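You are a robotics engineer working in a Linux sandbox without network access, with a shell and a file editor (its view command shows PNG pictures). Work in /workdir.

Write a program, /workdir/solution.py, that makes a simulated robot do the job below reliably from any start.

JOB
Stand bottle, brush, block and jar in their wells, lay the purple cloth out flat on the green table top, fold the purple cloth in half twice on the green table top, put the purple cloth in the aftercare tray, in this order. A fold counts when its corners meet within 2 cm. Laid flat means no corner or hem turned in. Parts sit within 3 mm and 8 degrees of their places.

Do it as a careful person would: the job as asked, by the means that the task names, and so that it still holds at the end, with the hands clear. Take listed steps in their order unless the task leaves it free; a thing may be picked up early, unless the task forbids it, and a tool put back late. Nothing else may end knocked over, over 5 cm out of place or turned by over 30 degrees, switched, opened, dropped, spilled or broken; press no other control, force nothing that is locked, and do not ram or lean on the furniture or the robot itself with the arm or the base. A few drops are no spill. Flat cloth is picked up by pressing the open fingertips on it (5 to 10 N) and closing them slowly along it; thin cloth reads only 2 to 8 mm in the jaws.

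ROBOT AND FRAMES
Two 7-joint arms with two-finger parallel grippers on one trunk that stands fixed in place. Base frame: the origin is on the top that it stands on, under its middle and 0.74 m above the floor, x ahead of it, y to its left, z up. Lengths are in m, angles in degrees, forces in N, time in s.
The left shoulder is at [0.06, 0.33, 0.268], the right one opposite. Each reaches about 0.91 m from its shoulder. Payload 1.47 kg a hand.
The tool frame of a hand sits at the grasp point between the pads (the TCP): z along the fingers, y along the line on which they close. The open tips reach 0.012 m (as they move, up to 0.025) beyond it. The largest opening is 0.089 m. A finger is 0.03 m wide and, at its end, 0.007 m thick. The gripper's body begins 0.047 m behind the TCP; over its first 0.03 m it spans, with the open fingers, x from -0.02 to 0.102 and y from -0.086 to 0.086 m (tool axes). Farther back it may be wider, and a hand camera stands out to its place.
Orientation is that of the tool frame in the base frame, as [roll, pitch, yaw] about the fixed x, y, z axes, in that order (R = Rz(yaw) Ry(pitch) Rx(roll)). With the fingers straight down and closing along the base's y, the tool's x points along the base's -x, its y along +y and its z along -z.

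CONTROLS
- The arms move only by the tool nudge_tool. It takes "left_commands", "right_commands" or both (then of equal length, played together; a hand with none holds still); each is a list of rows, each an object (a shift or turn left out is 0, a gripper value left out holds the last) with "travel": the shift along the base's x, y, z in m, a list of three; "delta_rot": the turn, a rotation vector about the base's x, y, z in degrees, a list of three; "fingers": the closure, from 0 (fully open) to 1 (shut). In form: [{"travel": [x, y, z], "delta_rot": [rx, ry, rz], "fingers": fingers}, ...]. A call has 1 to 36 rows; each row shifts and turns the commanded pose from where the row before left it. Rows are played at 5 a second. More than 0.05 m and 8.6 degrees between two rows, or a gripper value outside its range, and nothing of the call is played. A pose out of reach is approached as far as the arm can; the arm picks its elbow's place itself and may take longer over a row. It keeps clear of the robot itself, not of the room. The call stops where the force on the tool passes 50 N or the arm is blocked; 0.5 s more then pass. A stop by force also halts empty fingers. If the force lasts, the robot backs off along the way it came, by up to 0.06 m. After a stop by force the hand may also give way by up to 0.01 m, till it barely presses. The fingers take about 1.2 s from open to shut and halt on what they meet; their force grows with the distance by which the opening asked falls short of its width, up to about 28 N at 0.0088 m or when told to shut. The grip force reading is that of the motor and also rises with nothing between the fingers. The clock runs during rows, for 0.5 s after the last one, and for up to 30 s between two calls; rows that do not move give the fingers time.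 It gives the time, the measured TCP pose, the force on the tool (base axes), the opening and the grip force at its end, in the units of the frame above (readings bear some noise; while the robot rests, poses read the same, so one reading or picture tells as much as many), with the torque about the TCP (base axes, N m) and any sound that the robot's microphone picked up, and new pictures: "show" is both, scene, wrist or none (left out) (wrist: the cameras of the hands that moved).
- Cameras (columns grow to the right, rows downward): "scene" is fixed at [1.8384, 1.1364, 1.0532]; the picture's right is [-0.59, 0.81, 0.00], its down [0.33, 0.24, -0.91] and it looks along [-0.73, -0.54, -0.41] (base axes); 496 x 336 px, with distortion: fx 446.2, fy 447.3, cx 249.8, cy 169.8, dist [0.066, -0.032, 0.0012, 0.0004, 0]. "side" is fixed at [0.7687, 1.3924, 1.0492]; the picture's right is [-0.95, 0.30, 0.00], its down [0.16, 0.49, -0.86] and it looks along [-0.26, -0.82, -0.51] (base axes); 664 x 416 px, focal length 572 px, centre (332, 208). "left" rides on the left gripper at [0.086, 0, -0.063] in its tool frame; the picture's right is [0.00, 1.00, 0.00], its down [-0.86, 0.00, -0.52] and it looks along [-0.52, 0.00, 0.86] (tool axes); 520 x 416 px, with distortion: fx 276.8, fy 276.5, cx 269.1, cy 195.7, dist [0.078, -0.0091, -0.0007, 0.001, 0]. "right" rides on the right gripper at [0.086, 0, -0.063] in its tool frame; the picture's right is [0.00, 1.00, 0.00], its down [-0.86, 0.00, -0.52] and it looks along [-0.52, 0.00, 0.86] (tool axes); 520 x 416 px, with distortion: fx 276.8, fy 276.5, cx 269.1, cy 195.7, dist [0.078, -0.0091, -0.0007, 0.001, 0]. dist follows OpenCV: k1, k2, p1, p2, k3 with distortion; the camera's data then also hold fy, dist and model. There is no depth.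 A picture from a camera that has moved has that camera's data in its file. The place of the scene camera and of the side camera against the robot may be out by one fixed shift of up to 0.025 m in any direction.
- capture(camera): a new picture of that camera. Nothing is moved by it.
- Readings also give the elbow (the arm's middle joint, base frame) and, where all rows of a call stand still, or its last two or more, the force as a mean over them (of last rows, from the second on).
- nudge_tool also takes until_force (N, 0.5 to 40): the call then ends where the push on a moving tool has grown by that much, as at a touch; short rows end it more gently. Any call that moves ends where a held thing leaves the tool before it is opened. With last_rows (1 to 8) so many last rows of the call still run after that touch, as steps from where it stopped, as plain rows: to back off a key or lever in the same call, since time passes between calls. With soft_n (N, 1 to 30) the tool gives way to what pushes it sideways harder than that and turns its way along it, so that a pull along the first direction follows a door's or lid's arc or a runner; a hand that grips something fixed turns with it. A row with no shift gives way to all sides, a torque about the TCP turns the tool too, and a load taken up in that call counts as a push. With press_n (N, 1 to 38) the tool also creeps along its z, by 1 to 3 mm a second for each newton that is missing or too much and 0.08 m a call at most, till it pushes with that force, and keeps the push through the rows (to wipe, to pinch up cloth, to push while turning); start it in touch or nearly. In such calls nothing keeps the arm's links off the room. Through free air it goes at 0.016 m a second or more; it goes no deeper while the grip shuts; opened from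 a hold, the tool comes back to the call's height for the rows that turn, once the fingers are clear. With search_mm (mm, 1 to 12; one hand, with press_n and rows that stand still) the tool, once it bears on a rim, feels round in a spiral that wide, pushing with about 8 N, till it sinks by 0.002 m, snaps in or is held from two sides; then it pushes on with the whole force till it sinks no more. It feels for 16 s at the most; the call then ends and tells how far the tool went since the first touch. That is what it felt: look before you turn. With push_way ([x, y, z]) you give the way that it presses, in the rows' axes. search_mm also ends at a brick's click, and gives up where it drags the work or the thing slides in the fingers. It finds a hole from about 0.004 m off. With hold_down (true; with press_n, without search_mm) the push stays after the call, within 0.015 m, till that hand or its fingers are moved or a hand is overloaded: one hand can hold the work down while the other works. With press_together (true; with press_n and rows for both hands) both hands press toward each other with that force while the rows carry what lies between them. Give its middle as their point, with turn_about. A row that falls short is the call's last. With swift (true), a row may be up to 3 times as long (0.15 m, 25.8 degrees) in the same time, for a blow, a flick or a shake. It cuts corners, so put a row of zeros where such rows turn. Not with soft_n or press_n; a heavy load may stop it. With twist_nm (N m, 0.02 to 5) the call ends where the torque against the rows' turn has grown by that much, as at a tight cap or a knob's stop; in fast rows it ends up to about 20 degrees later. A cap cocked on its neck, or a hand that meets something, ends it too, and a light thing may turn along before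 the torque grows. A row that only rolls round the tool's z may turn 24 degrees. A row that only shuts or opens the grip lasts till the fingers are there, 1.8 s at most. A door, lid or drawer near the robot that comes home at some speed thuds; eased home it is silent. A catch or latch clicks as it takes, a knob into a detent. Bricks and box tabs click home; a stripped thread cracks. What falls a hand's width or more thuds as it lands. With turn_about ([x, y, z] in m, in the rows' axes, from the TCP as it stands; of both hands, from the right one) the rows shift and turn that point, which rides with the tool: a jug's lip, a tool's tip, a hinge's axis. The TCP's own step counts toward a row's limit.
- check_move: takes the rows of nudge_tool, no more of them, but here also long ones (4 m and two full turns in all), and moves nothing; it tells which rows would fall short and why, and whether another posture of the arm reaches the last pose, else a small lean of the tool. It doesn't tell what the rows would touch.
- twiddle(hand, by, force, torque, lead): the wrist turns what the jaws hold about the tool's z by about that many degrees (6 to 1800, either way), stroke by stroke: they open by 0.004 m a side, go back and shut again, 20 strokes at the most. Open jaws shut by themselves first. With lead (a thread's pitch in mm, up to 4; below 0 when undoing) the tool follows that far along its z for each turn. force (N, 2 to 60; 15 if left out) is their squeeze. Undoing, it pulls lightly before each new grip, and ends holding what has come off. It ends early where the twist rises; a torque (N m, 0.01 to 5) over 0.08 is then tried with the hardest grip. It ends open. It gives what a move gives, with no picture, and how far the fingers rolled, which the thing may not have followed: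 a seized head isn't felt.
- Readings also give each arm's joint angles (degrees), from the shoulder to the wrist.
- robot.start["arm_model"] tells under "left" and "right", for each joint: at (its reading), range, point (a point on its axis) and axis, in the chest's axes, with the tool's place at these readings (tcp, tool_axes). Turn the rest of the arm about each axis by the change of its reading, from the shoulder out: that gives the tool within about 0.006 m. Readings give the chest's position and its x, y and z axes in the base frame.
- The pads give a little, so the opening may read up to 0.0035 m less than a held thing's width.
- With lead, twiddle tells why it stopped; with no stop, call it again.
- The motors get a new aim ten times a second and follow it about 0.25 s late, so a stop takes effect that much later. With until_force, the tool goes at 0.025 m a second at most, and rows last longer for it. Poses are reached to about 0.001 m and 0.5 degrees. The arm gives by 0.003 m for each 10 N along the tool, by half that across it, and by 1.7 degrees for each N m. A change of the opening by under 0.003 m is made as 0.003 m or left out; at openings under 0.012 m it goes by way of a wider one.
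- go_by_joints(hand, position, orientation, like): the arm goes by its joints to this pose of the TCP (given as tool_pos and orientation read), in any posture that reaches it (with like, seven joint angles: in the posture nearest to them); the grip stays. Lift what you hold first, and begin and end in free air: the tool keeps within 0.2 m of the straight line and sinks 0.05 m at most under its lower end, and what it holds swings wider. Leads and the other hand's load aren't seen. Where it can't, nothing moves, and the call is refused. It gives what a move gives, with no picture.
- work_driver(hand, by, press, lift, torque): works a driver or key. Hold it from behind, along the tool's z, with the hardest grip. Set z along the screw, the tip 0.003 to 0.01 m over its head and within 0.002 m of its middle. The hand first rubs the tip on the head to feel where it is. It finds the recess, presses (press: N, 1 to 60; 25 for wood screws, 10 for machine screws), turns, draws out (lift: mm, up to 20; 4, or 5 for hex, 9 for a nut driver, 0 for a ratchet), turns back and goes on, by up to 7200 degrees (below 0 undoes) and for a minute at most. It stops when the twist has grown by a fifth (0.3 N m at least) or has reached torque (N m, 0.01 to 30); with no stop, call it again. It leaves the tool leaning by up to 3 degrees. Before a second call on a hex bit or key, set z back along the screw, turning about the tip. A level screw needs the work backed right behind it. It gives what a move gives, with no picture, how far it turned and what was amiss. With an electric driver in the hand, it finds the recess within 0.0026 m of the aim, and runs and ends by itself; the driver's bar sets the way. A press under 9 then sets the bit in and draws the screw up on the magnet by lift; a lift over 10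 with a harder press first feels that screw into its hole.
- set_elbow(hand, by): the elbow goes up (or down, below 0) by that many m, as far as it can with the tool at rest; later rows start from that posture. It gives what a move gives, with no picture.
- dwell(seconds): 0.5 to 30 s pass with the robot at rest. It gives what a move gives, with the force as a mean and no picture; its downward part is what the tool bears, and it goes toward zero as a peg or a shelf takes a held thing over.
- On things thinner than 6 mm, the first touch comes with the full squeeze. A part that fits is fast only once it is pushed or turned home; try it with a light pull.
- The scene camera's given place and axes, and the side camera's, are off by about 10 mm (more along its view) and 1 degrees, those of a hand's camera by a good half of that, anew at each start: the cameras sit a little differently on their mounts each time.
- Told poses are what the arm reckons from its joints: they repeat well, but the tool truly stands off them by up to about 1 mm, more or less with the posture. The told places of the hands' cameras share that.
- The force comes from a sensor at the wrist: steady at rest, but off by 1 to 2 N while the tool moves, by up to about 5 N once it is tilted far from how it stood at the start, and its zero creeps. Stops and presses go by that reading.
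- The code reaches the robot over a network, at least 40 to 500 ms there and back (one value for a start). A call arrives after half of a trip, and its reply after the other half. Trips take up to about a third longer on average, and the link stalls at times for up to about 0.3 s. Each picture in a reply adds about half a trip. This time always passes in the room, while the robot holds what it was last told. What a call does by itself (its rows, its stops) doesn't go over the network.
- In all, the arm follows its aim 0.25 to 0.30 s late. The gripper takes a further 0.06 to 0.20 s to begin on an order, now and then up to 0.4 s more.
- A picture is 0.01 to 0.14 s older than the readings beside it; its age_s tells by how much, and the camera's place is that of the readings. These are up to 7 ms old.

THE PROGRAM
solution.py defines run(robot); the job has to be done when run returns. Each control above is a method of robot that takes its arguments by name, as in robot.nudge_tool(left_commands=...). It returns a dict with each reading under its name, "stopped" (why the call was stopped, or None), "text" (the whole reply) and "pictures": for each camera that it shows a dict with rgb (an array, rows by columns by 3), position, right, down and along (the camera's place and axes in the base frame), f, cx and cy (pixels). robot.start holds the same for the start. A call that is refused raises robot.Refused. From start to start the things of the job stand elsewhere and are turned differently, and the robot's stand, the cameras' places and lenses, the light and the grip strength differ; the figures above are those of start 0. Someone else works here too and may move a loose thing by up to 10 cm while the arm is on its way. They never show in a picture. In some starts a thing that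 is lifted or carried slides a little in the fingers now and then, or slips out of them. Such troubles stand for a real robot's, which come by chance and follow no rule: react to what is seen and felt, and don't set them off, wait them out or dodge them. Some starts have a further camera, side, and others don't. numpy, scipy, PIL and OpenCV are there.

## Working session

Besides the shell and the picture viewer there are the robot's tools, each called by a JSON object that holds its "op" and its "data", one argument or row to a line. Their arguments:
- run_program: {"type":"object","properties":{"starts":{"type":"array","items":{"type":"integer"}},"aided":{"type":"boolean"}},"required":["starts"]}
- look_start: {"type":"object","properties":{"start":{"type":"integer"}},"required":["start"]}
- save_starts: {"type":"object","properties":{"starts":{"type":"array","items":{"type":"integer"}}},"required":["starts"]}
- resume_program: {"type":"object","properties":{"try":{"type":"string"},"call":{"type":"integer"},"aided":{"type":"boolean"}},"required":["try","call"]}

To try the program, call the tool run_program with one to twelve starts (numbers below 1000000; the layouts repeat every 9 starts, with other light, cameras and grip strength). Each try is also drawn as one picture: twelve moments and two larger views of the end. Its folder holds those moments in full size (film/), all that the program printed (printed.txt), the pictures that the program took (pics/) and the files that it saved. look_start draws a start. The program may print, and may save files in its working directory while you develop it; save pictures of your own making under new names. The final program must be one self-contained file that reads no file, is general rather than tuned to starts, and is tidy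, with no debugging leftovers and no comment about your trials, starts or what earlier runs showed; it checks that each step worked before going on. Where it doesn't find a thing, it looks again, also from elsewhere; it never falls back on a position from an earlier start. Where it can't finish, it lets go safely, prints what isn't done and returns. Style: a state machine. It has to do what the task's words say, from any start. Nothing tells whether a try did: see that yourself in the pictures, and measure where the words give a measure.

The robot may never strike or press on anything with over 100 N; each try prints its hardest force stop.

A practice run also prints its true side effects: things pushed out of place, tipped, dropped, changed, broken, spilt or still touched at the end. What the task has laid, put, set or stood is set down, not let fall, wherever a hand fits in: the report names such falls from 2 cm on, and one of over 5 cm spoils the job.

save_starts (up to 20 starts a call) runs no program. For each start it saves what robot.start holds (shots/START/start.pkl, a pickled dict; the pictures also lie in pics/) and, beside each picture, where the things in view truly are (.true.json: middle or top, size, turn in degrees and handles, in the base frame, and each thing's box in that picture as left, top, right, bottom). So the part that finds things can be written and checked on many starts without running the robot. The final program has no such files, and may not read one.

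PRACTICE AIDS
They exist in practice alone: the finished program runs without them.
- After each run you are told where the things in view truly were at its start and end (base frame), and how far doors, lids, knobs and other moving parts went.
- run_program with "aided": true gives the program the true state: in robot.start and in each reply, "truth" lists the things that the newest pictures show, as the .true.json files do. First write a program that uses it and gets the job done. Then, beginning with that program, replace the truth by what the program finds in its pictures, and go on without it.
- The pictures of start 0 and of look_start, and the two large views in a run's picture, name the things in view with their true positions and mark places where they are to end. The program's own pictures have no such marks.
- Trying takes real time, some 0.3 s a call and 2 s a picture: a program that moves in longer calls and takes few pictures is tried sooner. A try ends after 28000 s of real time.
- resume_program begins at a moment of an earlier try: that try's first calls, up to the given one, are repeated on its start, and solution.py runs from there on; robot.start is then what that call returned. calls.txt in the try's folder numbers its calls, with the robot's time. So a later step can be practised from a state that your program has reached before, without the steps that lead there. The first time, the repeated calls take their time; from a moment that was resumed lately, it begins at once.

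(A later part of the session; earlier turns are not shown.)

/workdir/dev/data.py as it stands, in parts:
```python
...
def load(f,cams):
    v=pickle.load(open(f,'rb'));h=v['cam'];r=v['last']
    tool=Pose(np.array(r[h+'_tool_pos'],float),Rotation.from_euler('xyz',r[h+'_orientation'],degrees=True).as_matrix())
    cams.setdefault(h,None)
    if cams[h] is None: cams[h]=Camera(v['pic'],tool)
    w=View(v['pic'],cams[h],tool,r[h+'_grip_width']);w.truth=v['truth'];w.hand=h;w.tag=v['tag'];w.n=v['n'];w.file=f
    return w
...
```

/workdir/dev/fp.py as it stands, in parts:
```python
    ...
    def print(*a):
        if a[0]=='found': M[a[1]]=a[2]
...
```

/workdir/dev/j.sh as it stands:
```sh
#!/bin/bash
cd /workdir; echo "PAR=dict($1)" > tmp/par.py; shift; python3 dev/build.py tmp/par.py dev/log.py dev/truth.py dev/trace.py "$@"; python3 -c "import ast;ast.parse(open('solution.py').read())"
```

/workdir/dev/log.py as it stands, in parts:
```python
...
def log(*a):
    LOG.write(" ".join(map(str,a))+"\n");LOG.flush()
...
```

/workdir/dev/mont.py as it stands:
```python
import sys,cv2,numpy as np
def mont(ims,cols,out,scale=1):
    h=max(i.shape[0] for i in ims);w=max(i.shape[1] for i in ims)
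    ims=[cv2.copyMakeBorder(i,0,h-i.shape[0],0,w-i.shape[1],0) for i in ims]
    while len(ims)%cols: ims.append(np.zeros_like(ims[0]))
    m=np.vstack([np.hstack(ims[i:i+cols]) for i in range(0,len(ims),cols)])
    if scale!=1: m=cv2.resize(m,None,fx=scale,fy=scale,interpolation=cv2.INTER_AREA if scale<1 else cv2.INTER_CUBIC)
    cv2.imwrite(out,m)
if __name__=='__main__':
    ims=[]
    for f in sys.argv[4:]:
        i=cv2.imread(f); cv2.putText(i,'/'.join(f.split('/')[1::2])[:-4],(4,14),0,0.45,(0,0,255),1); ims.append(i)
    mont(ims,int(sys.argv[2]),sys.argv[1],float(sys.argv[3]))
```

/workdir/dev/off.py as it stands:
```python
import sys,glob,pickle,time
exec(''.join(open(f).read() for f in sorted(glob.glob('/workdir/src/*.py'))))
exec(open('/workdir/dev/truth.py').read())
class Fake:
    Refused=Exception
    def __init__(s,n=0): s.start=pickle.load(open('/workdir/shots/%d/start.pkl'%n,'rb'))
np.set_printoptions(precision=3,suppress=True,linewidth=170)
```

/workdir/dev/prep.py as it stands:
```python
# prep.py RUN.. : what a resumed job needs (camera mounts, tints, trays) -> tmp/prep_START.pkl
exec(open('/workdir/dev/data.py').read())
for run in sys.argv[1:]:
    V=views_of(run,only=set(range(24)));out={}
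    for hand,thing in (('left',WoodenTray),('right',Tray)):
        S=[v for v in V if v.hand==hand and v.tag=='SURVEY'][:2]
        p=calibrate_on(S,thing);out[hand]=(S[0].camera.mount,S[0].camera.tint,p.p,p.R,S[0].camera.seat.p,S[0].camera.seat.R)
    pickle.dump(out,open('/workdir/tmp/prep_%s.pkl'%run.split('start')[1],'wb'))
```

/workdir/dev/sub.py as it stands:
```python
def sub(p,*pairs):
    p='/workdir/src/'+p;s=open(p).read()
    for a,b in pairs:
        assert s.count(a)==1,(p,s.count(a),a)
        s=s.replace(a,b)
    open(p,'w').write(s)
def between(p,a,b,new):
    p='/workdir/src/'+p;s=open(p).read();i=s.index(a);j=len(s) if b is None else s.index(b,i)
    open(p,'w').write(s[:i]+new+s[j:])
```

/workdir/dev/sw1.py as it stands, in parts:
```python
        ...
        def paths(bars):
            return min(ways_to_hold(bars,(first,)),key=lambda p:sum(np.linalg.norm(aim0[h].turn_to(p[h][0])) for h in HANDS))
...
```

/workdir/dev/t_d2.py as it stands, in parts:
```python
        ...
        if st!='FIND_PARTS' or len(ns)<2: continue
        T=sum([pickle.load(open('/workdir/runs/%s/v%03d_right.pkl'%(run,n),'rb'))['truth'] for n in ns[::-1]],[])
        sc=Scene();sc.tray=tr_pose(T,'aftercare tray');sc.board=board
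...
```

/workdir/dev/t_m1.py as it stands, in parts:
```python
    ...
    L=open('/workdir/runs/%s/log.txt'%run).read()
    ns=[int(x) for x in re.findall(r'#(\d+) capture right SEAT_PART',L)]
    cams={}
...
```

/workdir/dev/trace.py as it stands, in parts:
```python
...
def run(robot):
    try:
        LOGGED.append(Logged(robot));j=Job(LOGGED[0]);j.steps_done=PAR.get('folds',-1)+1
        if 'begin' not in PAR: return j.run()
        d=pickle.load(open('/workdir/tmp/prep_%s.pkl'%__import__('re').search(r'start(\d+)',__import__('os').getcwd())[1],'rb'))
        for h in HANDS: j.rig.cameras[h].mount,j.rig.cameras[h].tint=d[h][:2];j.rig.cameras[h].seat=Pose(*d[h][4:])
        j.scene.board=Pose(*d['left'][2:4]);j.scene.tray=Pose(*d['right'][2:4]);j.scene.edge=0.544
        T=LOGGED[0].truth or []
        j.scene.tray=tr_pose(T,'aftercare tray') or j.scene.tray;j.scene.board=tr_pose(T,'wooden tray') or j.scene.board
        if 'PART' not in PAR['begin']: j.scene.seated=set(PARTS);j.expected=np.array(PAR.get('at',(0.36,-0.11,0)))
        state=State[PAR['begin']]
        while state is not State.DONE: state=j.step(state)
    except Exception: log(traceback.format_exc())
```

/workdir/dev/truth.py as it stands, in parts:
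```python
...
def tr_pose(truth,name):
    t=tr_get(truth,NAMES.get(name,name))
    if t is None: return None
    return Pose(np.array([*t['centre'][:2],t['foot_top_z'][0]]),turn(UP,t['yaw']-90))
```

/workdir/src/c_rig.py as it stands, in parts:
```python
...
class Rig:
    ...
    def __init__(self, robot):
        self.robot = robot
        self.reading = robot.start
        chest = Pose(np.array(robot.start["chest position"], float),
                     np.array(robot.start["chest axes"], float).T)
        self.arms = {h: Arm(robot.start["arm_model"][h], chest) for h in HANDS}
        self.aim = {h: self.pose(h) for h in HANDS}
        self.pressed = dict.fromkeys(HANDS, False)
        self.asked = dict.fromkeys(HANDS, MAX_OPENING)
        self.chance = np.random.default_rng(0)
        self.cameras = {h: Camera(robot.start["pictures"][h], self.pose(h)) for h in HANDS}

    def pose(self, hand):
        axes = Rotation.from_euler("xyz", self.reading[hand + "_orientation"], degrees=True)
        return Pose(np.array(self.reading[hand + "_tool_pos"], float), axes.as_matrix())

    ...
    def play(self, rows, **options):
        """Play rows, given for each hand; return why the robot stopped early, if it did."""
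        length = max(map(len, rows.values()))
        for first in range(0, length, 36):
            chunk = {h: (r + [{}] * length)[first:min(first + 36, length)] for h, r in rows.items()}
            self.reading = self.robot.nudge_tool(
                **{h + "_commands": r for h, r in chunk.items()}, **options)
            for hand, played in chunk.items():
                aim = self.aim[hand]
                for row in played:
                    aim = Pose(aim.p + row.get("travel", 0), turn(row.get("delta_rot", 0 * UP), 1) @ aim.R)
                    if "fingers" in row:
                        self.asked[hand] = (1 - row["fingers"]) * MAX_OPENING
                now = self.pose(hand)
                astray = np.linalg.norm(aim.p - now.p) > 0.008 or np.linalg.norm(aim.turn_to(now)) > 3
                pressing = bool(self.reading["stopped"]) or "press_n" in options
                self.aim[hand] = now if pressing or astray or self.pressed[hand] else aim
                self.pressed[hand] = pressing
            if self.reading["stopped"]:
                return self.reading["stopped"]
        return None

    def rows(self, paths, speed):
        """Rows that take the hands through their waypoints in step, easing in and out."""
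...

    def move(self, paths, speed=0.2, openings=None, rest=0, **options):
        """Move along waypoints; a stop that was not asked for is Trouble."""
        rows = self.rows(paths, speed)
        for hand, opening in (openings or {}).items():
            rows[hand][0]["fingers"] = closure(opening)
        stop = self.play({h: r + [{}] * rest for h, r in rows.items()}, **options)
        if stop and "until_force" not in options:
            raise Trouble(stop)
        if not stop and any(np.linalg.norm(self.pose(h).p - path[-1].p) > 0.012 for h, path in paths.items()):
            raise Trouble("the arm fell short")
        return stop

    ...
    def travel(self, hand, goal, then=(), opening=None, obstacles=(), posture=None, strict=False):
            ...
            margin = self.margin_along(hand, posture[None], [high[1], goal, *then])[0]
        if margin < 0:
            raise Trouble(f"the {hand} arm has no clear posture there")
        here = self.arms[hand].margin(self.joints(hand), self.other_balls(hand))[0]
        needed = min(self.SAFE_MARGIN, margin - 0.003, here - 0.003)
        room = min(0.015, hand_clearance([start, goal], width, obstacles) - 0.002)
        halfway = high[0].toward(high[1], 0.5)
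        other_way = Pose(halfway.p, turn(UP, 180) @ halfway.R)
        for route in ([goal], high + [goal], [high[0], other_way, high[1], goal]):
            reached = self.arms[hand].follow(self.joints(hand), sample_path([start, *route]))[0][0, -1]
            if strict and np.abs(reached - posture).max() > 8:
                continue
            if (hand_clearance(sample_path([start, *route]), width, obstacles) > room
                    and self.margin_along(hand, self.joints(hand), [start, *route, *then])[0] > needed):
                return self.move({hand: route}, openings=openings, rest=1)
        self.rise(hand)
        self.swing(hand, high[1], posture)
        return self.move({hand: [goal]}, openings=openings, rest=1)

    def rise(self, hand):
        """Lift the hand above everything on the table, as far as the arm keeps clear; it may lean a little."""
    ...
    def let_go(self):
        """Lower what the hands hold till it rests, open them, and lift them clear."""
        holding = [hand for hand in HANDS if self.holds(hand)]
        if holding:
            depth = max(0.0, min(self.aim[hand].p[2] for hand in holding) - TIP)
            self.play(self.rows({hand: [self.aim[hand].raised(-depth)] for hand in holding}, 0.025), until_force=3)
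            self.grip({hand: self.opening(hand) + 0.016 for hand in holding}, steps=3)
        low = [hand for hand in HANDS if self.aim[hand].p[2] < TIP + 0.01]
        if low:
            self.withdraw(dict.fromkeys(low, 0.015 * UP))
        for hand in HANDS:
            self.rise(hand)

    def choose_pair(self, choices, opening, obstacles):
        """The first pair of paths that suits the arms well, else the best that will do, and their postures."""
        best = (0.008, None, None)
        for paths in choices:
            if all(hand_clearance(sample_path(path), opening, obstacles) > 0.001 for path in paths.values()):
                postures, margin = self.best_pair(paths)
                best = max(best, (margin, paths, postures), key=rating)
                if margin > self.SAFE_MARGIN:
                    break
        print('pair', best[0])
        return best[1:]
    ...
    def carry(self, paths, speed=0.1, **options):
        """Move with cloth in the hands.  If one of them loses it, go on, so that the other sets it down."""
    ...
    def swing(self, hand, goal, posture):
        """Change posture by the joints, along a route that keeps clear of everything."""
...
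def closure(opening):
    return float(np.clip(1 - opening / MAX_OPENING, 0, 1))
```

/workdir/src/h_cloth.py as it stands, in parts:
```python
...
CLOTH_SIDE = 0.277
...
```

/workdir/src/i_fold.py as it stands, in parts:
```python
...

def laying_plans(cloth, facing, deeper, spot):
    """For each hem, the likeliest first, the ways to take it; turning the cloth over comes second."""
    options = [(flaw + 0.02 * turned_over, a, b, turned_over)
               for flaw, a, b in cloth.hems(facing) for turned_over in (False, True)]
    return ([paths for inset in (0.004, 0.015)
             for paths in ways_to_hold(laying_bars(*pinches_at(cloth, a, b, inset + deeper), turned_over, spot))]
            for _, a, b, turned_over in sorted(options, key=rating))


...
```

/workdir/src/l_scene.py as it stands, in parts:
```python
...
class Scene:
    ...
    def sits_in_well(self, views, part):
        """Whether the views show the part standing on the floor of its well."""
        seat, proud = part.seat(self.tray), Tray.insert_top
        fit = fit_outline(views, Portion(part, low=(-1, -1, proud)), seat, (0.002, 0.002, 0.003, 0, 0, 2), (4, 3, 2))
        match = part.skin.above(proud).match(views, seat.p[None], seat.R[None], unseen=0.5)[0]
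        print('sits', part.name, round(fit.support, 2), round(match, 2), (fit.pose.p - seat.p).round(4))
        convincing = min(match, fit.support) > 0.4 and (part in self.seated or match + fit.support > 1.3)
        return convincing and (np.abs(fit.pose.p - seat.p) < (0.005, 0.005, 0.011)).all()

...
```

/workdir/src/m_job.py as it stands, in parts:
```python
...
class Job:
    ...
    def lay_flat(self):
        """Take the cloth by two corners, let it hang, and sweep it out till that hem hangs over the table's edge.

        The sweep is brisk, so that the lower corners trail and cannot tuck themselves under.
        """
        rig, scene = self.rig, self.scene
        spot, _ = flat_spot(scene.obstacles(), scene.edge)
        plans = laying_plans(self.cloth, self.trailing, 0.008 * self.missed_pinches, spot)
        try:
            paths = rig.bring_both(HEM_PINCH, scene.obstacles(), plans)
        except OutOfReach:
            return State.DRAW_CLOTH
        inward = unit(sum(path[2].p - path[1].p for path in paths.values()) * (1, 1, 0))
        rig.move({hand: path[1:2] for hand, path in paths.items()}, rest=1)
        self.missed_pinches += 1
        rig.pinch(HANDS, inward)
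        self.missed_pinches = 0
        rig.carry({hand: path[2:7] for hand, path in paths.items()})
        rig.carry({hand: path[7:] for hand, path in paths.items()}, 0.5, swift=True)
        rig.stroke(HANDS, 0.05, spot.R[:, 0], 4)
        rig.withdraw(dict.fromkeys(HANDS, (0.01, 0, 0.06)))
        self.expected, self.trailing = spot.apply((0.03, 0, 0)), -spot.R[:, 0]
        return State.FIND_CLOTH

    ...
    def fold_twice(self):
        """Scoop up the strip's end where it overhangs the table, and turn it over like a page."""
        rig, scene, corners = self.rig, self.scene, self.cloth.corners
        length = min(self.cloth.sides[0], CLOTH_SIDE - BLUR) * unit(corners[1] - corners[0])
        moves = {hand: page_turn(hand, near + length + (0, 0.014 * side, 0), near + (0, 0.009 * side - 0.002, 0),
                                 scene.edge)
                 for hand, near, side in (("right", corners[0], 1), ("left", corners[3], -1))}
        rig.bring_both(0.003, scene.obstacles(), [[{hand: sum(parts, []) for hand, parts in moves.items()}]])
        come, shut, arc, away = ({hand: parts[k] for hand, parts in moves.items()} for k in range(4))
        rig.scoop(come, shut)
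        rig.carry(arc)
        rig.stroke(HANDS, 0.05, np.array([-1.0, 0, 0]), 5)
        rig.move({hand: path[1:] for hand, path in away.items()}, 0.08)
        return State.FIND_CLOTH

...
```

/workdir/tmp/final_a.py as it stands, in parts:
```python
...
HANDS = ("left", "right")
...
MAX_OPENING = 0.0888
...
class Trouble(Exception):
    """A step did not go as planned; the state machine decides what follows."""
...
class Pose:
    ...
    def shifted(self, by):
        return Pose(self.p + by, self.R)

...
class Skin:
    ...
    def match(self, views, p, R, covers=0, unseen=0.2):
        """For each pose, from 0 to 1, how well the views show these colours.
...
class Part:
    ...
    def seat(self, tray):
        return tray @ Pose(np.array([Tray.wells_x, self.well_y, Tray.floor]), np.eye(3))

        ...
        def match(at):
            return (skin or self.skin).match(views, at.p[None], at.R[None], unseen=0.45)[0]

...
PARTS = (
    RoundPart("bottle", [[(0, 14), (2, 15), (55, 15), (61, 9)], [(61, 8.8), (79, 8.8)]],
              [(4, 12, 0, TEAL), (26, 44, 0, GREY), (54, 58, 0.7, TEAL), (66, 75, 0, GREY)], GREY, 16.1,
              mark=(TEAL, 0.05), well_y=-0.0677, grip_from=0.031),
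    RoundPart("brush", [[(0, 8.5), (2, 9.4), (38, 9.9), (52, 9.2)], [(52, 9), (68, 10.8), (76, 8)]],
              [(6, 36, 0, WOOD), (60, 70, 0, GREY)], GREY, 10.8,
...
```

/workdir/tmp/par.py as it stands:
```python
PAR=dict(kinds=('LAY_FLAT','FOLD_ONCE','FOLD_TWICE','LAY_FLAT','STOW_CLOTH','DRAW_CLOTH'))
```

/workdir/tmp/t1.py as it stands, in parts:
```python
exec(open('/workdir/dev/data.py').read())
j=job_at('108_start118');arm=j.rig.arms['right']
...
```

```bash
cd /workdir && cp -r src tmp/src_bak_0535 && cat > tmp/e.py <<'EOF'
exec(open('/workdir/dev/sub.py').read())
sub('c_rig.py',
('''        self.asked = dict.fromkeys(HANDS, MAX_OPENING)
''','''        self.asked = dict.fromkeys(HANDS, MAX_OPENING)
        self.blocked = set()
'''),
('''            if self.reading["stopped"]:
                return self.reading["stopped"]
        return None
''','''            if self.reading["stopped"]:
                self.blocked |= set(rows) if "blocked" in self.reading["stopped"] else set()
                return self.reading["stopped"]
        return None
'''),
('''    def move(self, paths, speed=0.2, openings=None, rest=0, **options):
        """Move along waypoints; a stop that was not asked for is Trouble."""
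        rows = self.rows(paths, speed)
        for hand, opening in (openings or {}).items():
            rows[hand][0]["fingers"] = closure(opening)
''','''    def move(self, paths, speed=0.2, openings=None, rest=0, **options):
        """Move along waypoints; a stop that was not asked for is Trouble.

        The fingers narrow at the start of the way, and widen toward its end.
        """
        rows = self.rows(paths, speed)
        for hand, opening in (openings or {}).items():
            row = rows[hand][0] if opening < self.opening(hand) else rows[hand][-6:][0]
            row["fingers"] = closure(opening)
'''),
('''        for route in ([goal], high + [goal], [high[0], other_way, high[1], goal]):
''','''        routes = ([goal], high + [goal], [high[0], other_way, high[1], goal])
        for route in () if hand in self.blocked else routes:
'''),
('''        self.rise(hand)
        self.swing(hand, high[1], posture)
''','''        self.blocked.discard(hand)
        self.rise(hand)
        self.swing(hand, high[1], posture)
'''),
('''        for hand in HANDS:
            self.rise(hand)

''','''        for hand in HANDS:
            self.rise(hand)
            if hand in self.blocked:
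                self.back_off(hand)

    def back_off(self, hand):
        """Take a raised hand that is close to its own arm's column forward, away from it."""
        start = self.aim[hand]
        lack = 0.23 - np.linalg.norm((start.p - self.arms[hand].shoulder)[:2])
        if lack > 0.01 and start.p[2] > self.HIGH - 0.035:
            self.play(self.rows({hand: [start.shifted((lack, 0, 0))]}, 0.08))

'''))
sub('i_fold.py',
('''def laying_plans(''','''def shortened(path):
    """A sweep that starts as this one does, but ends well on the table."""
    return [pose.shifted((-0.25 * (pose.p[0] - path[0].p[0]), 0, 0)) for pose in path]


def laying_plans('''))
sub('m_job.py',
('''        The sweep is brisk, so that the lower corners trail and cannot tuck themselves under.
''','''        The sweep is brisk, so that the lower corners trail and cannot tuck themselves under.
        A cloth that is still bunched up could slide off the edge, and is only swept out on the table.
'''),
('''        rig.carry({hand: path[7:] for hand, path in paths.items()}, 0.5, swift=True)
''','''        spread = self.cloth.area > 0.62 * CLOTH_SIDE ** 2 and all(map(rig.holds, HANDS))
        sweeps = {hand: (path[6:] if spread else shortened(path[6:]))[1:] for hand, path in paths.items()}
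        rig.carry(sweeps, 0.5, swift=True)
'''),
('''        rig.carry(arc)
''','''        rig.carry(arc)
        if not all(map(rig.holds, HANDS)):
            self.steps_done = 0
'''))
EOF
python3 tmp/e.py && dev/j.sh "stop=('FIND_CLOTH',)" && grep -n "" runs/108_start118/calls.txt | sed -n '64,72p'
```

```text
64:64 158.1 s nudge_tool
65:65 160.8 s nudge_tool
66:66 162.3 s nudge_tool
67:67 163.3 s nudge_tool
68:68 163.5 s check_move
69:69 165.5 s nudge_tool
70:70 167.5 s nudge_tool
71:71 168.6 s nudge_tool
72:72 169.6 s nudge_tool
```

{"op": "resume_program", "data": {
  "try": "108_start118",
  "call": 69,
  "aided": true
}}

```text
start 118: the program ran to its end; ended at 319 s after 72 calls; force stops 0; side effects: none; picture: runs/109_start118/film.png
truly, at the start (base frame, m): aftercare tray middle [0.288, -0.376, 0.014], turned 89.0 degrees; chain wash bottle middle [0.164, -0.109, 0.04], turned 126.0 degrees; chain brush middle [0.238, -0.128, 0.038], turned 94.0 degrees; buffing block middle [0.415, -0.167, 0.03], turned 61.0 degrees; polish jar middle [0.486, -0.286, 0.021], turned 66.0 degrees; purple cloth middle [0.341, 0.232, 0.012], its own corners [[0.458, 0.135, 0.026], [0.464, 0.327, 0.003], [0.195, 0.302, 0.001], [0.205, 0.142, 0.007]], 63% lying open; green table top top [0.185, -0.072, 0.0], turned -90.0 degrees; aftercare tray top [0.32, -0.376, 0.004], turned -91.0 degrees; wooden tray middle [0.299, 0.153, 0.009], turned 81.0 degrees
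truly, at the end (base frame, m): aftercare tray middle [0.286, -0.378, 0.014], turned 88.0 degrees; chain wash bottle middle [0.191, -0.442, 0.044], turned 124.0 degrees; chain brush middle [0.192, -0.399, 0.042], turned 78.0 degrees; buffing block middle [0.194, -0.362, 0.034], turned 88.0 degrees; polish jar middle [0.196, -0.314, 0.025], turned 67.0 degrees; purple cloth middle [0.341, 0.232, 0.012], its own corners [[0.458, 0.135, 0.026], [0.464, 0.327, 0.003], [0.195, 0.302, 0.001], [0.205, 0.142, 0.007]], 63% lying open; green table top top [0.185, -0.072, 0.0], turned -90.0 degrees; aftercare tray top [0.318, -0.379, 0.004], turned -92.0 degrees; wooden tray middle [0.299, 0.153, 0.009], turned 81.0 degrees; battery pack middle [0.27, 0.468, 0.025], turned 90.0 degrees; red lead middle [0.385, 0.538, 0.003]
```

```bash
cd /workdir && grep -n "STATE\|STOP\|^> [A-Z_]*:" runs/109_start118/log.txt | cut -c1-200 | head -30; sed -n '/v006\|#6 /,/#20 /p' runs/109_start118/log.txt | cut -c1-190 | head -30
```

```text
1:STATE SURVEY 165.5 n 0
24:STATE FIND_PARTS 197.2 n 16
34:STATE REACH_PART 210.3 n 20
41:STATE GRIP_PART 219.4 n 24
48:STATE CARRY_PART 227.8 n 28
49:  #29 230s nudge  r p[0.4873, -0.2812, 0.0947] F[-0.2, -0.3, 0.5] w0.0288 q[-126, -62, 106, 92, -133, -74, 94] STOP stopped in row 5 (right hand): the held thing left the tool 
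50:> CARRY_PART: stopped in row 5 (right hand): the held thing left the tool; the commanded pose is now the measured one
51:STATE LET_GO 229.9 n 29
54:STATE FIND_PARTS 231.8 n 31
66:STATE REACH_PART 239.6 n 37
73:STATE GRIP_PART 248.2 n 41
77:> GRIP_PART: the fingers did not close on the jar
78:STATE LET_GO 256.4 n 44
81:STATE FIND_PARTS 258.6 n 46
92:STATE REACH_PART 265.0 n 51
99:STATE GRIP_PART 273.8 n 55
106:STATE CARRY_PART 282.0 n 59
109:STATE SEAT_PART 286.7 n 61
118:  #64 290s nudge {'until_force': 5} r p[0.1976, -0.3098, 0.0787] F[-0.2, -0.3, -0.4] w0.0403 q[-50, -16, 68, 156, -173, -41, 130] STOP stopped in row 5 (right hand): the force on the tool changed 
122:STATE CHECK_PART 314.7 n 67
125:STATE FIND_PARTS 314.7 n 68
132:STATE FIND_CLOTH 318.4 n 70
  #6 capture left SURVEY
  #7 182s go_by  r p[0.5162, -0.2982, 0.4671] F[0.8, 2.1, 1.4] w0.0381 q[-56, -50, 36, 129, -117, -22, 81]  
  #8 184s go_by  r p[0.4875, -0.4625, 0.5828] F[0.4, 0.4, 1.6] w0.0381 q[-65, -46, 47, 120, -47, 46, 119]  
  #9 187s go_by  r p[0.3679, -0.2698, 0.3316] F[0.0, -0.9, 0.1] w0.0381 q[-77, -44, 58, 111, 28, 113, 154]  
  #10 188s nudge  r p[0.3681, -0.2699, 0.3311] F[0.2, -0.3, 0.1] w0.0880 q[-77, -44, 59, 111, 28, 113, 154]  
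  #11 capture right SURVEY
  #12 192s go_by  r p[0.4287, -0.4345, 0.4331] F[0.5, 0.0, 1.1] w0.0883 q[-59, -44, 49, 122, -18, 71, 162]  
  #13 194s go_by  r p[0.543, -0.3314, 0.5056] F[0.1, 2.5, 2.7] w0.0883 q[-51, -48, 38, 135, -82, 4, 154]  
  #14 196s go_by  r p[0.2699, -0.2703, 0.2513] F[-0.3, 0.7, 0.6] w0.0883 q[-48, -56, 30, 149, -144, -68, 144]  
  #15 197s nudge  r p[0.2703, -0.2702, 0.2515] F[-0.3, 0.6, 0.6] w0.0883 q[-48, -56, 30, 149, -144, -68, 144]  
  #16 capture right SURVEY
> sits bottle 0.93 0.67 [0.0009 0.0016 0.0019]
> sits brush 0.9 0.87 [0.0001 0.0012 0.0016]
> sits block 0.78 0.91 [0.0032 0.0017 0.0067]
> sits jar 0.31 0.13 [-0.0021  0.0003 -0.0026]
> found jar 1.6338086113971984 (array([ 0.4858, -0.2857,  0.021 ]), array([0., 0., 1.]))
  cpu 12.8
STATE FIND_PARTS 197.2 n 16
  #17 208s nudge  r p[0.2799, -0.3766, 0.2366] F[-0.4, 0.0, 0.2] w0.0883 q[-66, -26, 38, 135, -162, -67, 142]  
  #18 capture right FIND_PARTS
> sits bottle 0.9 0.67 [0.0029 0.0013 0.0024]
> sits brush 0.84 0.9 [0.0004 0.0004 0.0003]
> sits block 0.57 0.69 [-0.0016  0.0005 -0.0016]
> sits jar 0.44 0.12 [ 0.0013 -0.0003 -0.003 ]
  #19 210s nudge  r p[0.3119, -0.1997, 0.3114] F[-0.1, 0.5, 0.6] w0.0883 q[-53, -52, 42, 129, -141, -75, 158]  
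  #20 capture right FIND_PARTS
```

```bash
cd /workdir && python3 dev/prep.py 108_start118 && dev/j.sh "begin='FIND_PARTS',stop=('REACH_PART',)" && sed -i "s/if 'PART' not in PAR\['begin'\]/if 'PART' not in PAR['begin']/" dev/trace.py && grep -n "PART' not in" dev/trace.py
```

```text
51:        if 'PART' not in PAR['begin']: j.scene.seated=set(PARTS);j.expected=np.array(PAR.get('at',(0.36,-0.11,0)))
```

{"op": "resume_program", "data": {
  "try": "108_start118",
  "call": 69,
  "aided": true
}}

```text
start 118: the program ran to its end; ended at 181 s after 10 calls; force stops 0; side effects: none; picture: runs/110_start118/film.png
truly, at the start (base frame, m): aftercare tray middle [0.288, -0.376, 0.014], turned 89.0 degrees; chain wash bottle middle [0.164, -0.109, 0.04], turned 126.0 degrees; chain brush middle [0.238, -0.128, 0.038], turned 94.0 degrees; buffing block middle [0.415, -0.167, 0.03], turned 61.0 degrees; polish jar middle [0.486, -0.286, 0.021], turned 66.0 degrees; purple cloth middle [0.341, 0.232, 0.012], its own corners [[0.458, 0.135, 0.026], [0.464, 0.327, 0.003], [0.195, 0.302, 0.001], [0.205, 0.142, 0.007]], 63% lying open; green table top top [0.185, -0.072, 0.0], turned -90.0 degrees; aftercare tray top [0.32, -0.376, 0.004], turned -91.0 degrees; wooden tray middle [0.299, 0.153, 0.009], turned 81.0 degrees
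truly, at the end (base frame, m): aftercare tray middle [0.287, -0.377, 0.014], turned 90.0 degrees; chain wash bottle middle [0.194, -0.444, 0.044], turned 126.0 degrees; chain brush middle [0.194, -0.401, 0.042], turned 80.0 degrees; buffing block middle [0.195, -0.364, 0.034], turned 90.0 degrees; polish jar middle [0.486, -0.286, 0.021], turned 66.0 degrees; purple cloth middle [0.341, 0.232, 0.012], its own corners [[0.458, 0.135, 0.026], [0.464, 0.327, 0.003], [0.195, 0.302, 0.001], [0.205, 0.142, 0.007]], 63% lying open; green table top top [0.185, -0.072, 0.0], turned -90.0 degrees; aftercare tray top [0.319, -0.377, 0.004], turned -90.0 degrees; wooden tray middle [0.299, 0.153, 0.009], turned 81.0 degrees; battery pack middle [0.27, 0.468, 0.025], turned 90.0 degrees; red lead middle [0.385, 0.538, 0.003]; lens stand middle [0.269, 0.57, 0.055], turned 90.0 degrees
```

{"op": "resume_program", "data": {
  "try": "108_start118",
  "call": 70,
  "aided": true
}}

```text
start 118: the program ran to its end; ended at 182 s after 11 calls; force stops 0; side effects: none; picture: runs/111_start118/film.png
truly, at the start (base frame, m): aftercare tray middle [0.288, -0.376, 0.014], turned 89.0 degrees; chain wash bottle middle [0.164, -0.109, 0.04], turned 126.0 degrees; chain brush middle [0.238, -0.128, 0.038], turned 94.0 degrees; buffing block middle [0.415, -0.167, 0.03], turned 61.0 degrees; polish jar middle [0.486, -0.286, 0.021], turned 66.0 degrees; purple cloth middle [0.341, 0.232, 0.012], its own corners [[0.458, 0.135, 0.026], [0.464, 0.327, 0.003], [0.195, 0.302, 0.001], [0.205, 0.142, 0.007]], 63% lying open; green table top top [0.185, -0.072, 0.0], turned -90.0 degrees; aftercare tray top [0.32, -0.376, 0.004], turned -91.0 degrees; wooden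 tray middle [0.299, 0.153, 0.009], turned 81.0 degrees
truly, at the end (base frame, m): aftercare tray middle [0.287, -0.377, 0.014], turned 90.0 degrees; chain wash bottle middle [0.194, -0.444, 0.044], turned 126.0 degrees; chain brush middle [0.194, -0.401, 0.042], turned 80.0 degrees; buffing block middle [0.195, -0.364, 0.034], turned 90.0 degrees; polish jar middle [0.486, -0.286, 0.021], turned 66.0 degrees; purple cloth middle [0.341, 0.232, 0.012], its own corners [[0.458, 0.135, 0.026], [0.464, 0.327, 0.003], [0.195, 0.302, 0.001], [0.205, 0.142, 0.007]], 63% lying open; green table top top [0.185, -0.072, 0.0], turned -90.0 degrees; aftercare tray top [0.319, -0.377, 0.004], turned -90.0 degrees; wooden tray middle [0.299, 0.153, 0.009], turned 81.0 degrees; battery pack middle [0.27, 0.468, 0.025], turned 90.0 degrees; red lead middle [0.385, 0.538, 0.003]; lens stand middle [0.269, 0.57, 0.055], turned 90.0 degrees
```

```bash
cd /workdir && for r in 110 111; do grep -v "^> sits" runs/${r}_start118/log.txt | cut -c1-220 | head -24; echo; done
```

```text
STATE FIND_PARTS 165.5 n 0
  #1 170s nudge  r p[0.3469, -0.3773, 0.2552] F[-0.6, -0.4, 0.3] w0.0883 q[-116, -28, 87, 113, -158, -81, 142]  
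  #2 capture right FIND_PARTS
  #3 173s go_by  r p[0.4047, -0.2596, 0.2866] F[0.4, 0.5, 0.4] w0.0883 q[-81, -42, 64, 116, -143, -70, 150]  
  #4 174s go_by  r p[0.3101, -0.2005, 0.3103] F[-0.4, 0.6, 0.6] w0.0883 q[-54, -53, 42, 130, -140, -76, 157]  
  #5 176s nudge  r p[0.3106, -0.2006, 0.3102] F[-0.3, 0.5, 0.7] w0.0883 q[-54, -53, 42, 129, -140, -76, 157]  
  #6 capture right FIND_PARTS
> found block 0.0 None
> found jar 1.6729945596715377 (array([ 0.4858, -0.286 ,  0.021 ]), array([0., 0., 1.]))
  #7 180s nudge  r p[0.3305, -0.2803, 0.2707] F[-0.5, 0.1, 0.3] w0.0883 q[-34, -10, 22, 124, -156, -72, 68]  
  #8 capture right FIND_PARTS
> found block 1.1950922812240687 (array([ 0.1907, -0.4009,  0.029 ]), array([0.159 , 0.9752, 0.1539]))
> found jar 1.708239924731773 (array([ 0.4856, -0.2858,  0.021 ]), array([0., 0., 1.]))
  cpu 3.9
STATE REACH_PART 180.5 n 8

STATE FIND_PARTS 167.5 n 0
  #1 169s nudge  r p[0.2264, -0.368, 0.186] F[2.5, -0.6, 0.8] w0.0883 q[-59, -31, 34, 149, -164, -61, 70] STOP stopped in row 2 (right hand): the arm was blocked (arm near the robot's body) 
> FIND_PARTS: stopped in row 2 (right hand): the arm was blocked (arm near the robot's body); the commanded pose is now the measured one
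STATE LET_GO 169.0 n 1
  #2 171s nudge  r p[0.2853, -0.3679, 0.1858] F[-0.1, -0.5, 0.2] w0.0883 q[-64, -19, 46, 138, -167, -58, 80]  
STATE FIND_PARTS 170.9 n 2
  #3 174s go_by  r p[0.5478, -0.3046, 0.3057] F[0.0, 2.1, 0.7] w0.0883 q[-40, -25, 34, 140, -108, -5, 46]  
  #4 176s go_by  r p[0.4978, -0.4038, 0.39] F[0.2, 1.0, 1.6] w0.0883 q[-22, -33, 25, 139, -55, 46, 20]  
  #5 178s go_by  r p[0.3468, -0.3774, 0.2556] F[-0.3, -0.4, 0.3] w0.0883 q[-12, -26, 3, 136, -1, 82, -9]  
  #6 179s nudge  r p[0.3482, -0.3781, 0.2557] F[0.1, -0.7, 0.5] w0.0883 q[-12, -26, 3, 135, 0, 82, -9]  
  #7 capture right FIND_PARTS
  #8 182s nudge  r p[0.3983, -0.2004, 0.3286] F[0.1, -0.3, 0.2] w0.0883 q[-5, -28, 21, 126, 9, 76, 12]  
  #9 capture right FIND_PARTS
> found jar 1.4842368200312726 (array([ 0.486 , -0.2859,  0.021 ]), array([0., 0., 1.]))
STATE REACH_PART 181.5 n 9
```

```bash
cd /workdir && for r in 110 111; do grep "^> sits" runs/${r}_start118/log.txt | cut -c1-220 | head -24; echo; done; cat > tmp/t2.py <<'EOF'
import glob,re,numpy as np,collections
R=collections.defaultdict(list)
for f in sorted(glob.glob('/workdir/runs/09[09]_*/log.txt')+glob.glob('/workdir/runs/108_*/log.txt')):
    st='';done=False
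    for l in open(f):
        if l.startswith('STATE'): st=l.split()[1]
        if l.startswith('> sits') and st in('CHECK_PART','CHECK_TRAY'):
            a=l.replace('[',' ').replace(']',' ').split();R[st,a[2]].append([float(x) for x in a[3:8]])
np.set_printoptions(precision=2,suppress=True,linewidth=200)
for k,v in R.items():
    v=np.array(v);print(k,len(v),'support',np.sort(v[:,0])[:4],'match',np.sort(v[:,1])[:4],'sum',np.sort(v[:,:2].sum(1))[:5],'off',np.abs(v[:,2:]).max(0)*1000)
EOF
python3 tmp/t2.py
```

```text
> sits bottle 0.89 0.65 [0.0019 0.0002 0.0006]
> sits brush 0.91 0.92 [0.0007 0.0002 0.0005]
> sits block 0.58 0.69 [ 0.0013 -0.0004  0.0016]
> sits jar 0.5 0.14 [-0.0001 -0.0015 -0.0026]

> sits bottle 0.93 0.64 [ 0.0011  0.0001 -0.0001]
> sits brush 0.91 0.92 [0.0006 0.0004 0.0003]
> sits block 0.73 0.69 [ 0.0012 -0.0004  0.0018]
> sits jar 0.5 0.14 [ 0.0027  0.0029 -0.0006]

('CHECK_PART', 'bottle') 36 support [0.87 0.88 0.88 0.88] match [0.77 0.8  0.8  0.81] sum [1.68 1.72 1.73 1.74 1.74] off [3.8 2.5 1.7]
('CHECK_PART', 'brush') 36 support [0.72 0.75 0.78 0.79] match [0.9 0.9 0.9 0.9] sum [1.62 1.66 1.68 1.69 1.7 ] off [0.7 2.6 2.2]
('CHECK_PART', 'block') 34 support [0.76 0.76 0.76 0.77] match [0.88 0.88 0.88 0.89] sum [1.67 1.68 1.68 1.68 1.69] off [1.2 4.5 9.2]
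('CHECK_PART', 'jar') 33 support [0.95 0.96 0.96 0.96] match [0.68 0.69 0.7  0.7 ] sum [1.66 1.67 1.68 1.68 1.71] off [1.1 2.5 1.7]
('CHECK_TRAY', 'bottle') 29 support [0.86 0.87 0.89 0.89] match [0.64 0.65 0.66 0.66] sum [1.55 1.57 1.59 1.59 1.59] off [2.9 1.3 2.6]
('CHECK_TRAY', 'brush') 29 support [0.86 0.88 0.9  0.9 ] match [0.89 0.89 0.89 0.89] sum [1.78 1.78 1.79 1.8  1.8 ] off [1.2 1.  1.3]
('CHECK_TRAY', 'block') 29 support [0.64 0.64 0.66 0.67] match [0.69 0.69 0.69 0.69] sum [1.33 1.35 1.36 1.36 1.4 ] off [2.1 1.7 3.7]
('CHECK_TRAY', 'jar') 29 support [0.7 0.7 0.7 0.7] match [0.89 0.89 0.9  0.91] sum [1.62 1.65 1.65 1.65 1.69] off [0.9 1.1 2.8]
```

```bash
cd /workdir && cat > tmp/t2.py <<'EOF'
import glob,re,numpy as np,collections,pickle
exec(open('/workdir/dev/data.py').read())
R=collections.defaultdict(list)
for f in sorted(glob.glob('/workdir/runs/0[789]*_*/log.txt')+glob.glob('/workdir/runs/10*_*/log.txt')):
    st='';n=None
    for l in open(f):
        if l.startswith('STATE'): st=l.split()[1]
        m=re.match(r'  #(\d+) capture right',l)
        if m: n=int(m[1]);T=None
        if l.startswith('> sits') and st in('SURVEY','FIND_PARTS','CHECK_PART'):
            a=l.replace('[',' ').replace(']',' ').split()
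            if len(a)<8: continue
            if T is None: T=pickle.load(open(f.replace('log.txt','v%03d_right.pkl'%n),'rb'))['truth'] or []
            part=[p for p in PARTS if p.name==a[2]][0];tp=tr_pose(T,part.name);tt=tr_pose(T,'aftercare tray')
            if tt is None: continue
            seated=tp is not None and np.linalg.norm(tp.p-part.seat(tt).p)<0.005
            R[a[2],bool(seated),st=='CHECK_PART'].append([float(x) for x in a[3:8]]+[f.split('/')[-2]])
np.set_printoptions(precision=2,suppress=True,linewidth=200)
for k in sorted(R):
    v=np.array([x[:5] for x in R[k]]);s=v[:,:2].sum(1);o=np.argsort(s if k[1] else -s)[:4]
    print(k,len(v),[(float(v[i,0]),float(v[i,1]),(v[i,2:]*1000).round().astype(int).tolist(),R[k][i][5][:3]+R[k][i][5][9:]) for i in o])
    if k[1]: print('      offs',np.sort(np.abs(v[:,2:]),0)[-4:].T*1000)
EOF
python3 tmp/t2.py
```

```text
('block', False, False) 259 [(0.46, 0.15, [2, -1, -4], '0753'), (0.45, 0.15, [2, 0, -4], '0754'), (0.43, 0.15, [2, -2, -4], '0753'), (0.43, 0.15, [2, -1, -4], '0753')]
('block', True, False) 114 [(0.52, 0.69, [0, -1, 0], '108124'), (0.57, 0.69, [-2, 0, -2], '109118'), (0.61, 0.69, [3, 0, 6], '07866'), (0.61, 0.69, [-1, 2, -1], '07868')]
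      offs [[3.2 3.2 3.2 3.3]
 [2.1 2.2 2.3 2.6]
 [7.4 7.5 7.5 8.3]]
('block', True, True) 91 [(0.76, 0.9, [0, 2, 4], '07452'), (0.75, 0.92, [1, 2, 5], '07139'), (0.75, 0.92, [0, 2, 4], '07445'), (0.75, 0.92, [0, 4, 7], '07448')]
      offs [[1.1 1.2 1.2 1.2]
 [4.1 4.2 4.2 4.5]
 [7.7 7.7 7.7 9.2]]
('bottle', False, False) 206 [(0.69, 0.16, [1, 0, -3], '0754'), (0.66, 0.16, [1, 0, -2], '07454'), (0.66, 0.16, [0, 0, -1], '08171'), (0.64, 0.16, [1, 1, 0], '099113')]
('bottle', True, False) 167 [(0.93, 0.61, [2, 1, 2], '0753'), (0.93, 0.61, [1, 1, 2], '0753'), (0.9, 0.64, [3, 2, 3], '09093'), (0.93, 0.62, [1, 1, 1], '0753')]
      offs [[2.9 3.3 3.3 3.4]
 [2.3 2.3 2.4 2.4]
 [3.1 3.3 3.3 3.4]]
('bottle', True, True) 94 [(1.0, 0.54, [0, 0, 3], '07144'), (0.91, 0.77, [2, 1, 0], '099108'), (0.87, 0.83, [1, 2, 1], '07451'), (0.92, 0.8, [2, 1, 0], '108117')]
      offs [[3.5 3.6 3.8 3.9]
 [2.5 2.8 2.8 2.9]
 [1.6 1.6 1.7 2.9]]
('brush', False, False) 222 [(0.67, 0.55, [1, 1, 2], '0751'), (0.64, 0.54, [-2, 0, 2], '0751'), (0.62, 0.51, [1, 0, 0], '08171'), (0.61, 0.5, [0, 0, 0], '0754')]
('brush', True, False) 151 [(0.76, 0.83, [0, 0, 1], '07447'), (0.81, 0.83, [0, 0, 2], '07447'), (0.81, 0.84, [0, 0, 2], '07447'), (0.83, 0.83, [1, 0, 2], '07450')]
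      offs [[2.  2.1 2.1 2.3]
 [0.9 1.  1.1 1.2]
 [3.8 3.8 3.9 4.6]]
('brush', True, True) 93 [(0.72, 0.9, [0, 2, 2], '099111'), (0.73, 0.91, [-1, 2, 1], '07446'), (0.75, 0.91, [0, 2, 0], '090100'), (0.77, 0.9, [0, 1, 1], '0752')]
      offs [[0.8 0.8 0.9 0.9]
 [2.5 2.6 2.7 3.3]
 [1.8 1.8 2.2 2.2]]
('jar', False, False) 283 [(0.9, 0.21, [2, 1, -11], '108123'), (0.5, 0.6, [1, -1, -2], '0755'), (0.89, 0.21, [2, 1, -9], '07451'), (0.91, 0.17, [0, 0, -18], '08587')]
('jar', True, False) 90 [(0.63, 0.86, [0, 1, 3], '07860'), (0.58, 0.95, [-1, 1, 4], '09095'), (0.63, 0.9, [-1, 1, 2], '108126'), (0.69, 0.89, [-1, 2, 4], '07136')]
      offs [[1.4 1.5 1.6 1.9]
 [1.5 1.7 1.8 2.2]
 [4.6 4.7 4.9 5.3]]
('jar', True, True) 88 [(0.98, 0.65, [0, -2, 0], '07138'), (0.98, 0.68, [0, -2, -1], '099112'), (0.96, 0.71, [0, -1, 0], '08170'), (0.98, 0.69, [-1, -1, 0], '07449')]
      offs [[0.9 0.9 1.1 1.1]
 [2.2 2.5 2.5 2.7]
 [1.  1.3 1.6 1.7]]
```

```bash
cd /workdir && cat > tmp/e.py <<'EOF'
exec(open('/workdir/dev/sub.py').read())
sub('l_scene.py',
('''        convincing = min(match, fit.support) > 0.4 and (part in self.seated or match + fit.support > 1.3)
        return convincing and (np''','''        convincing = part in self.seated or match > 0.65 or match + fit.support > 1.3
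        return convincing and min(match, fit.support) > 0.4 and (np'''))
EOF
python3 tmp/e.py && dev/j.sh ""
```

```text
(no output)
```

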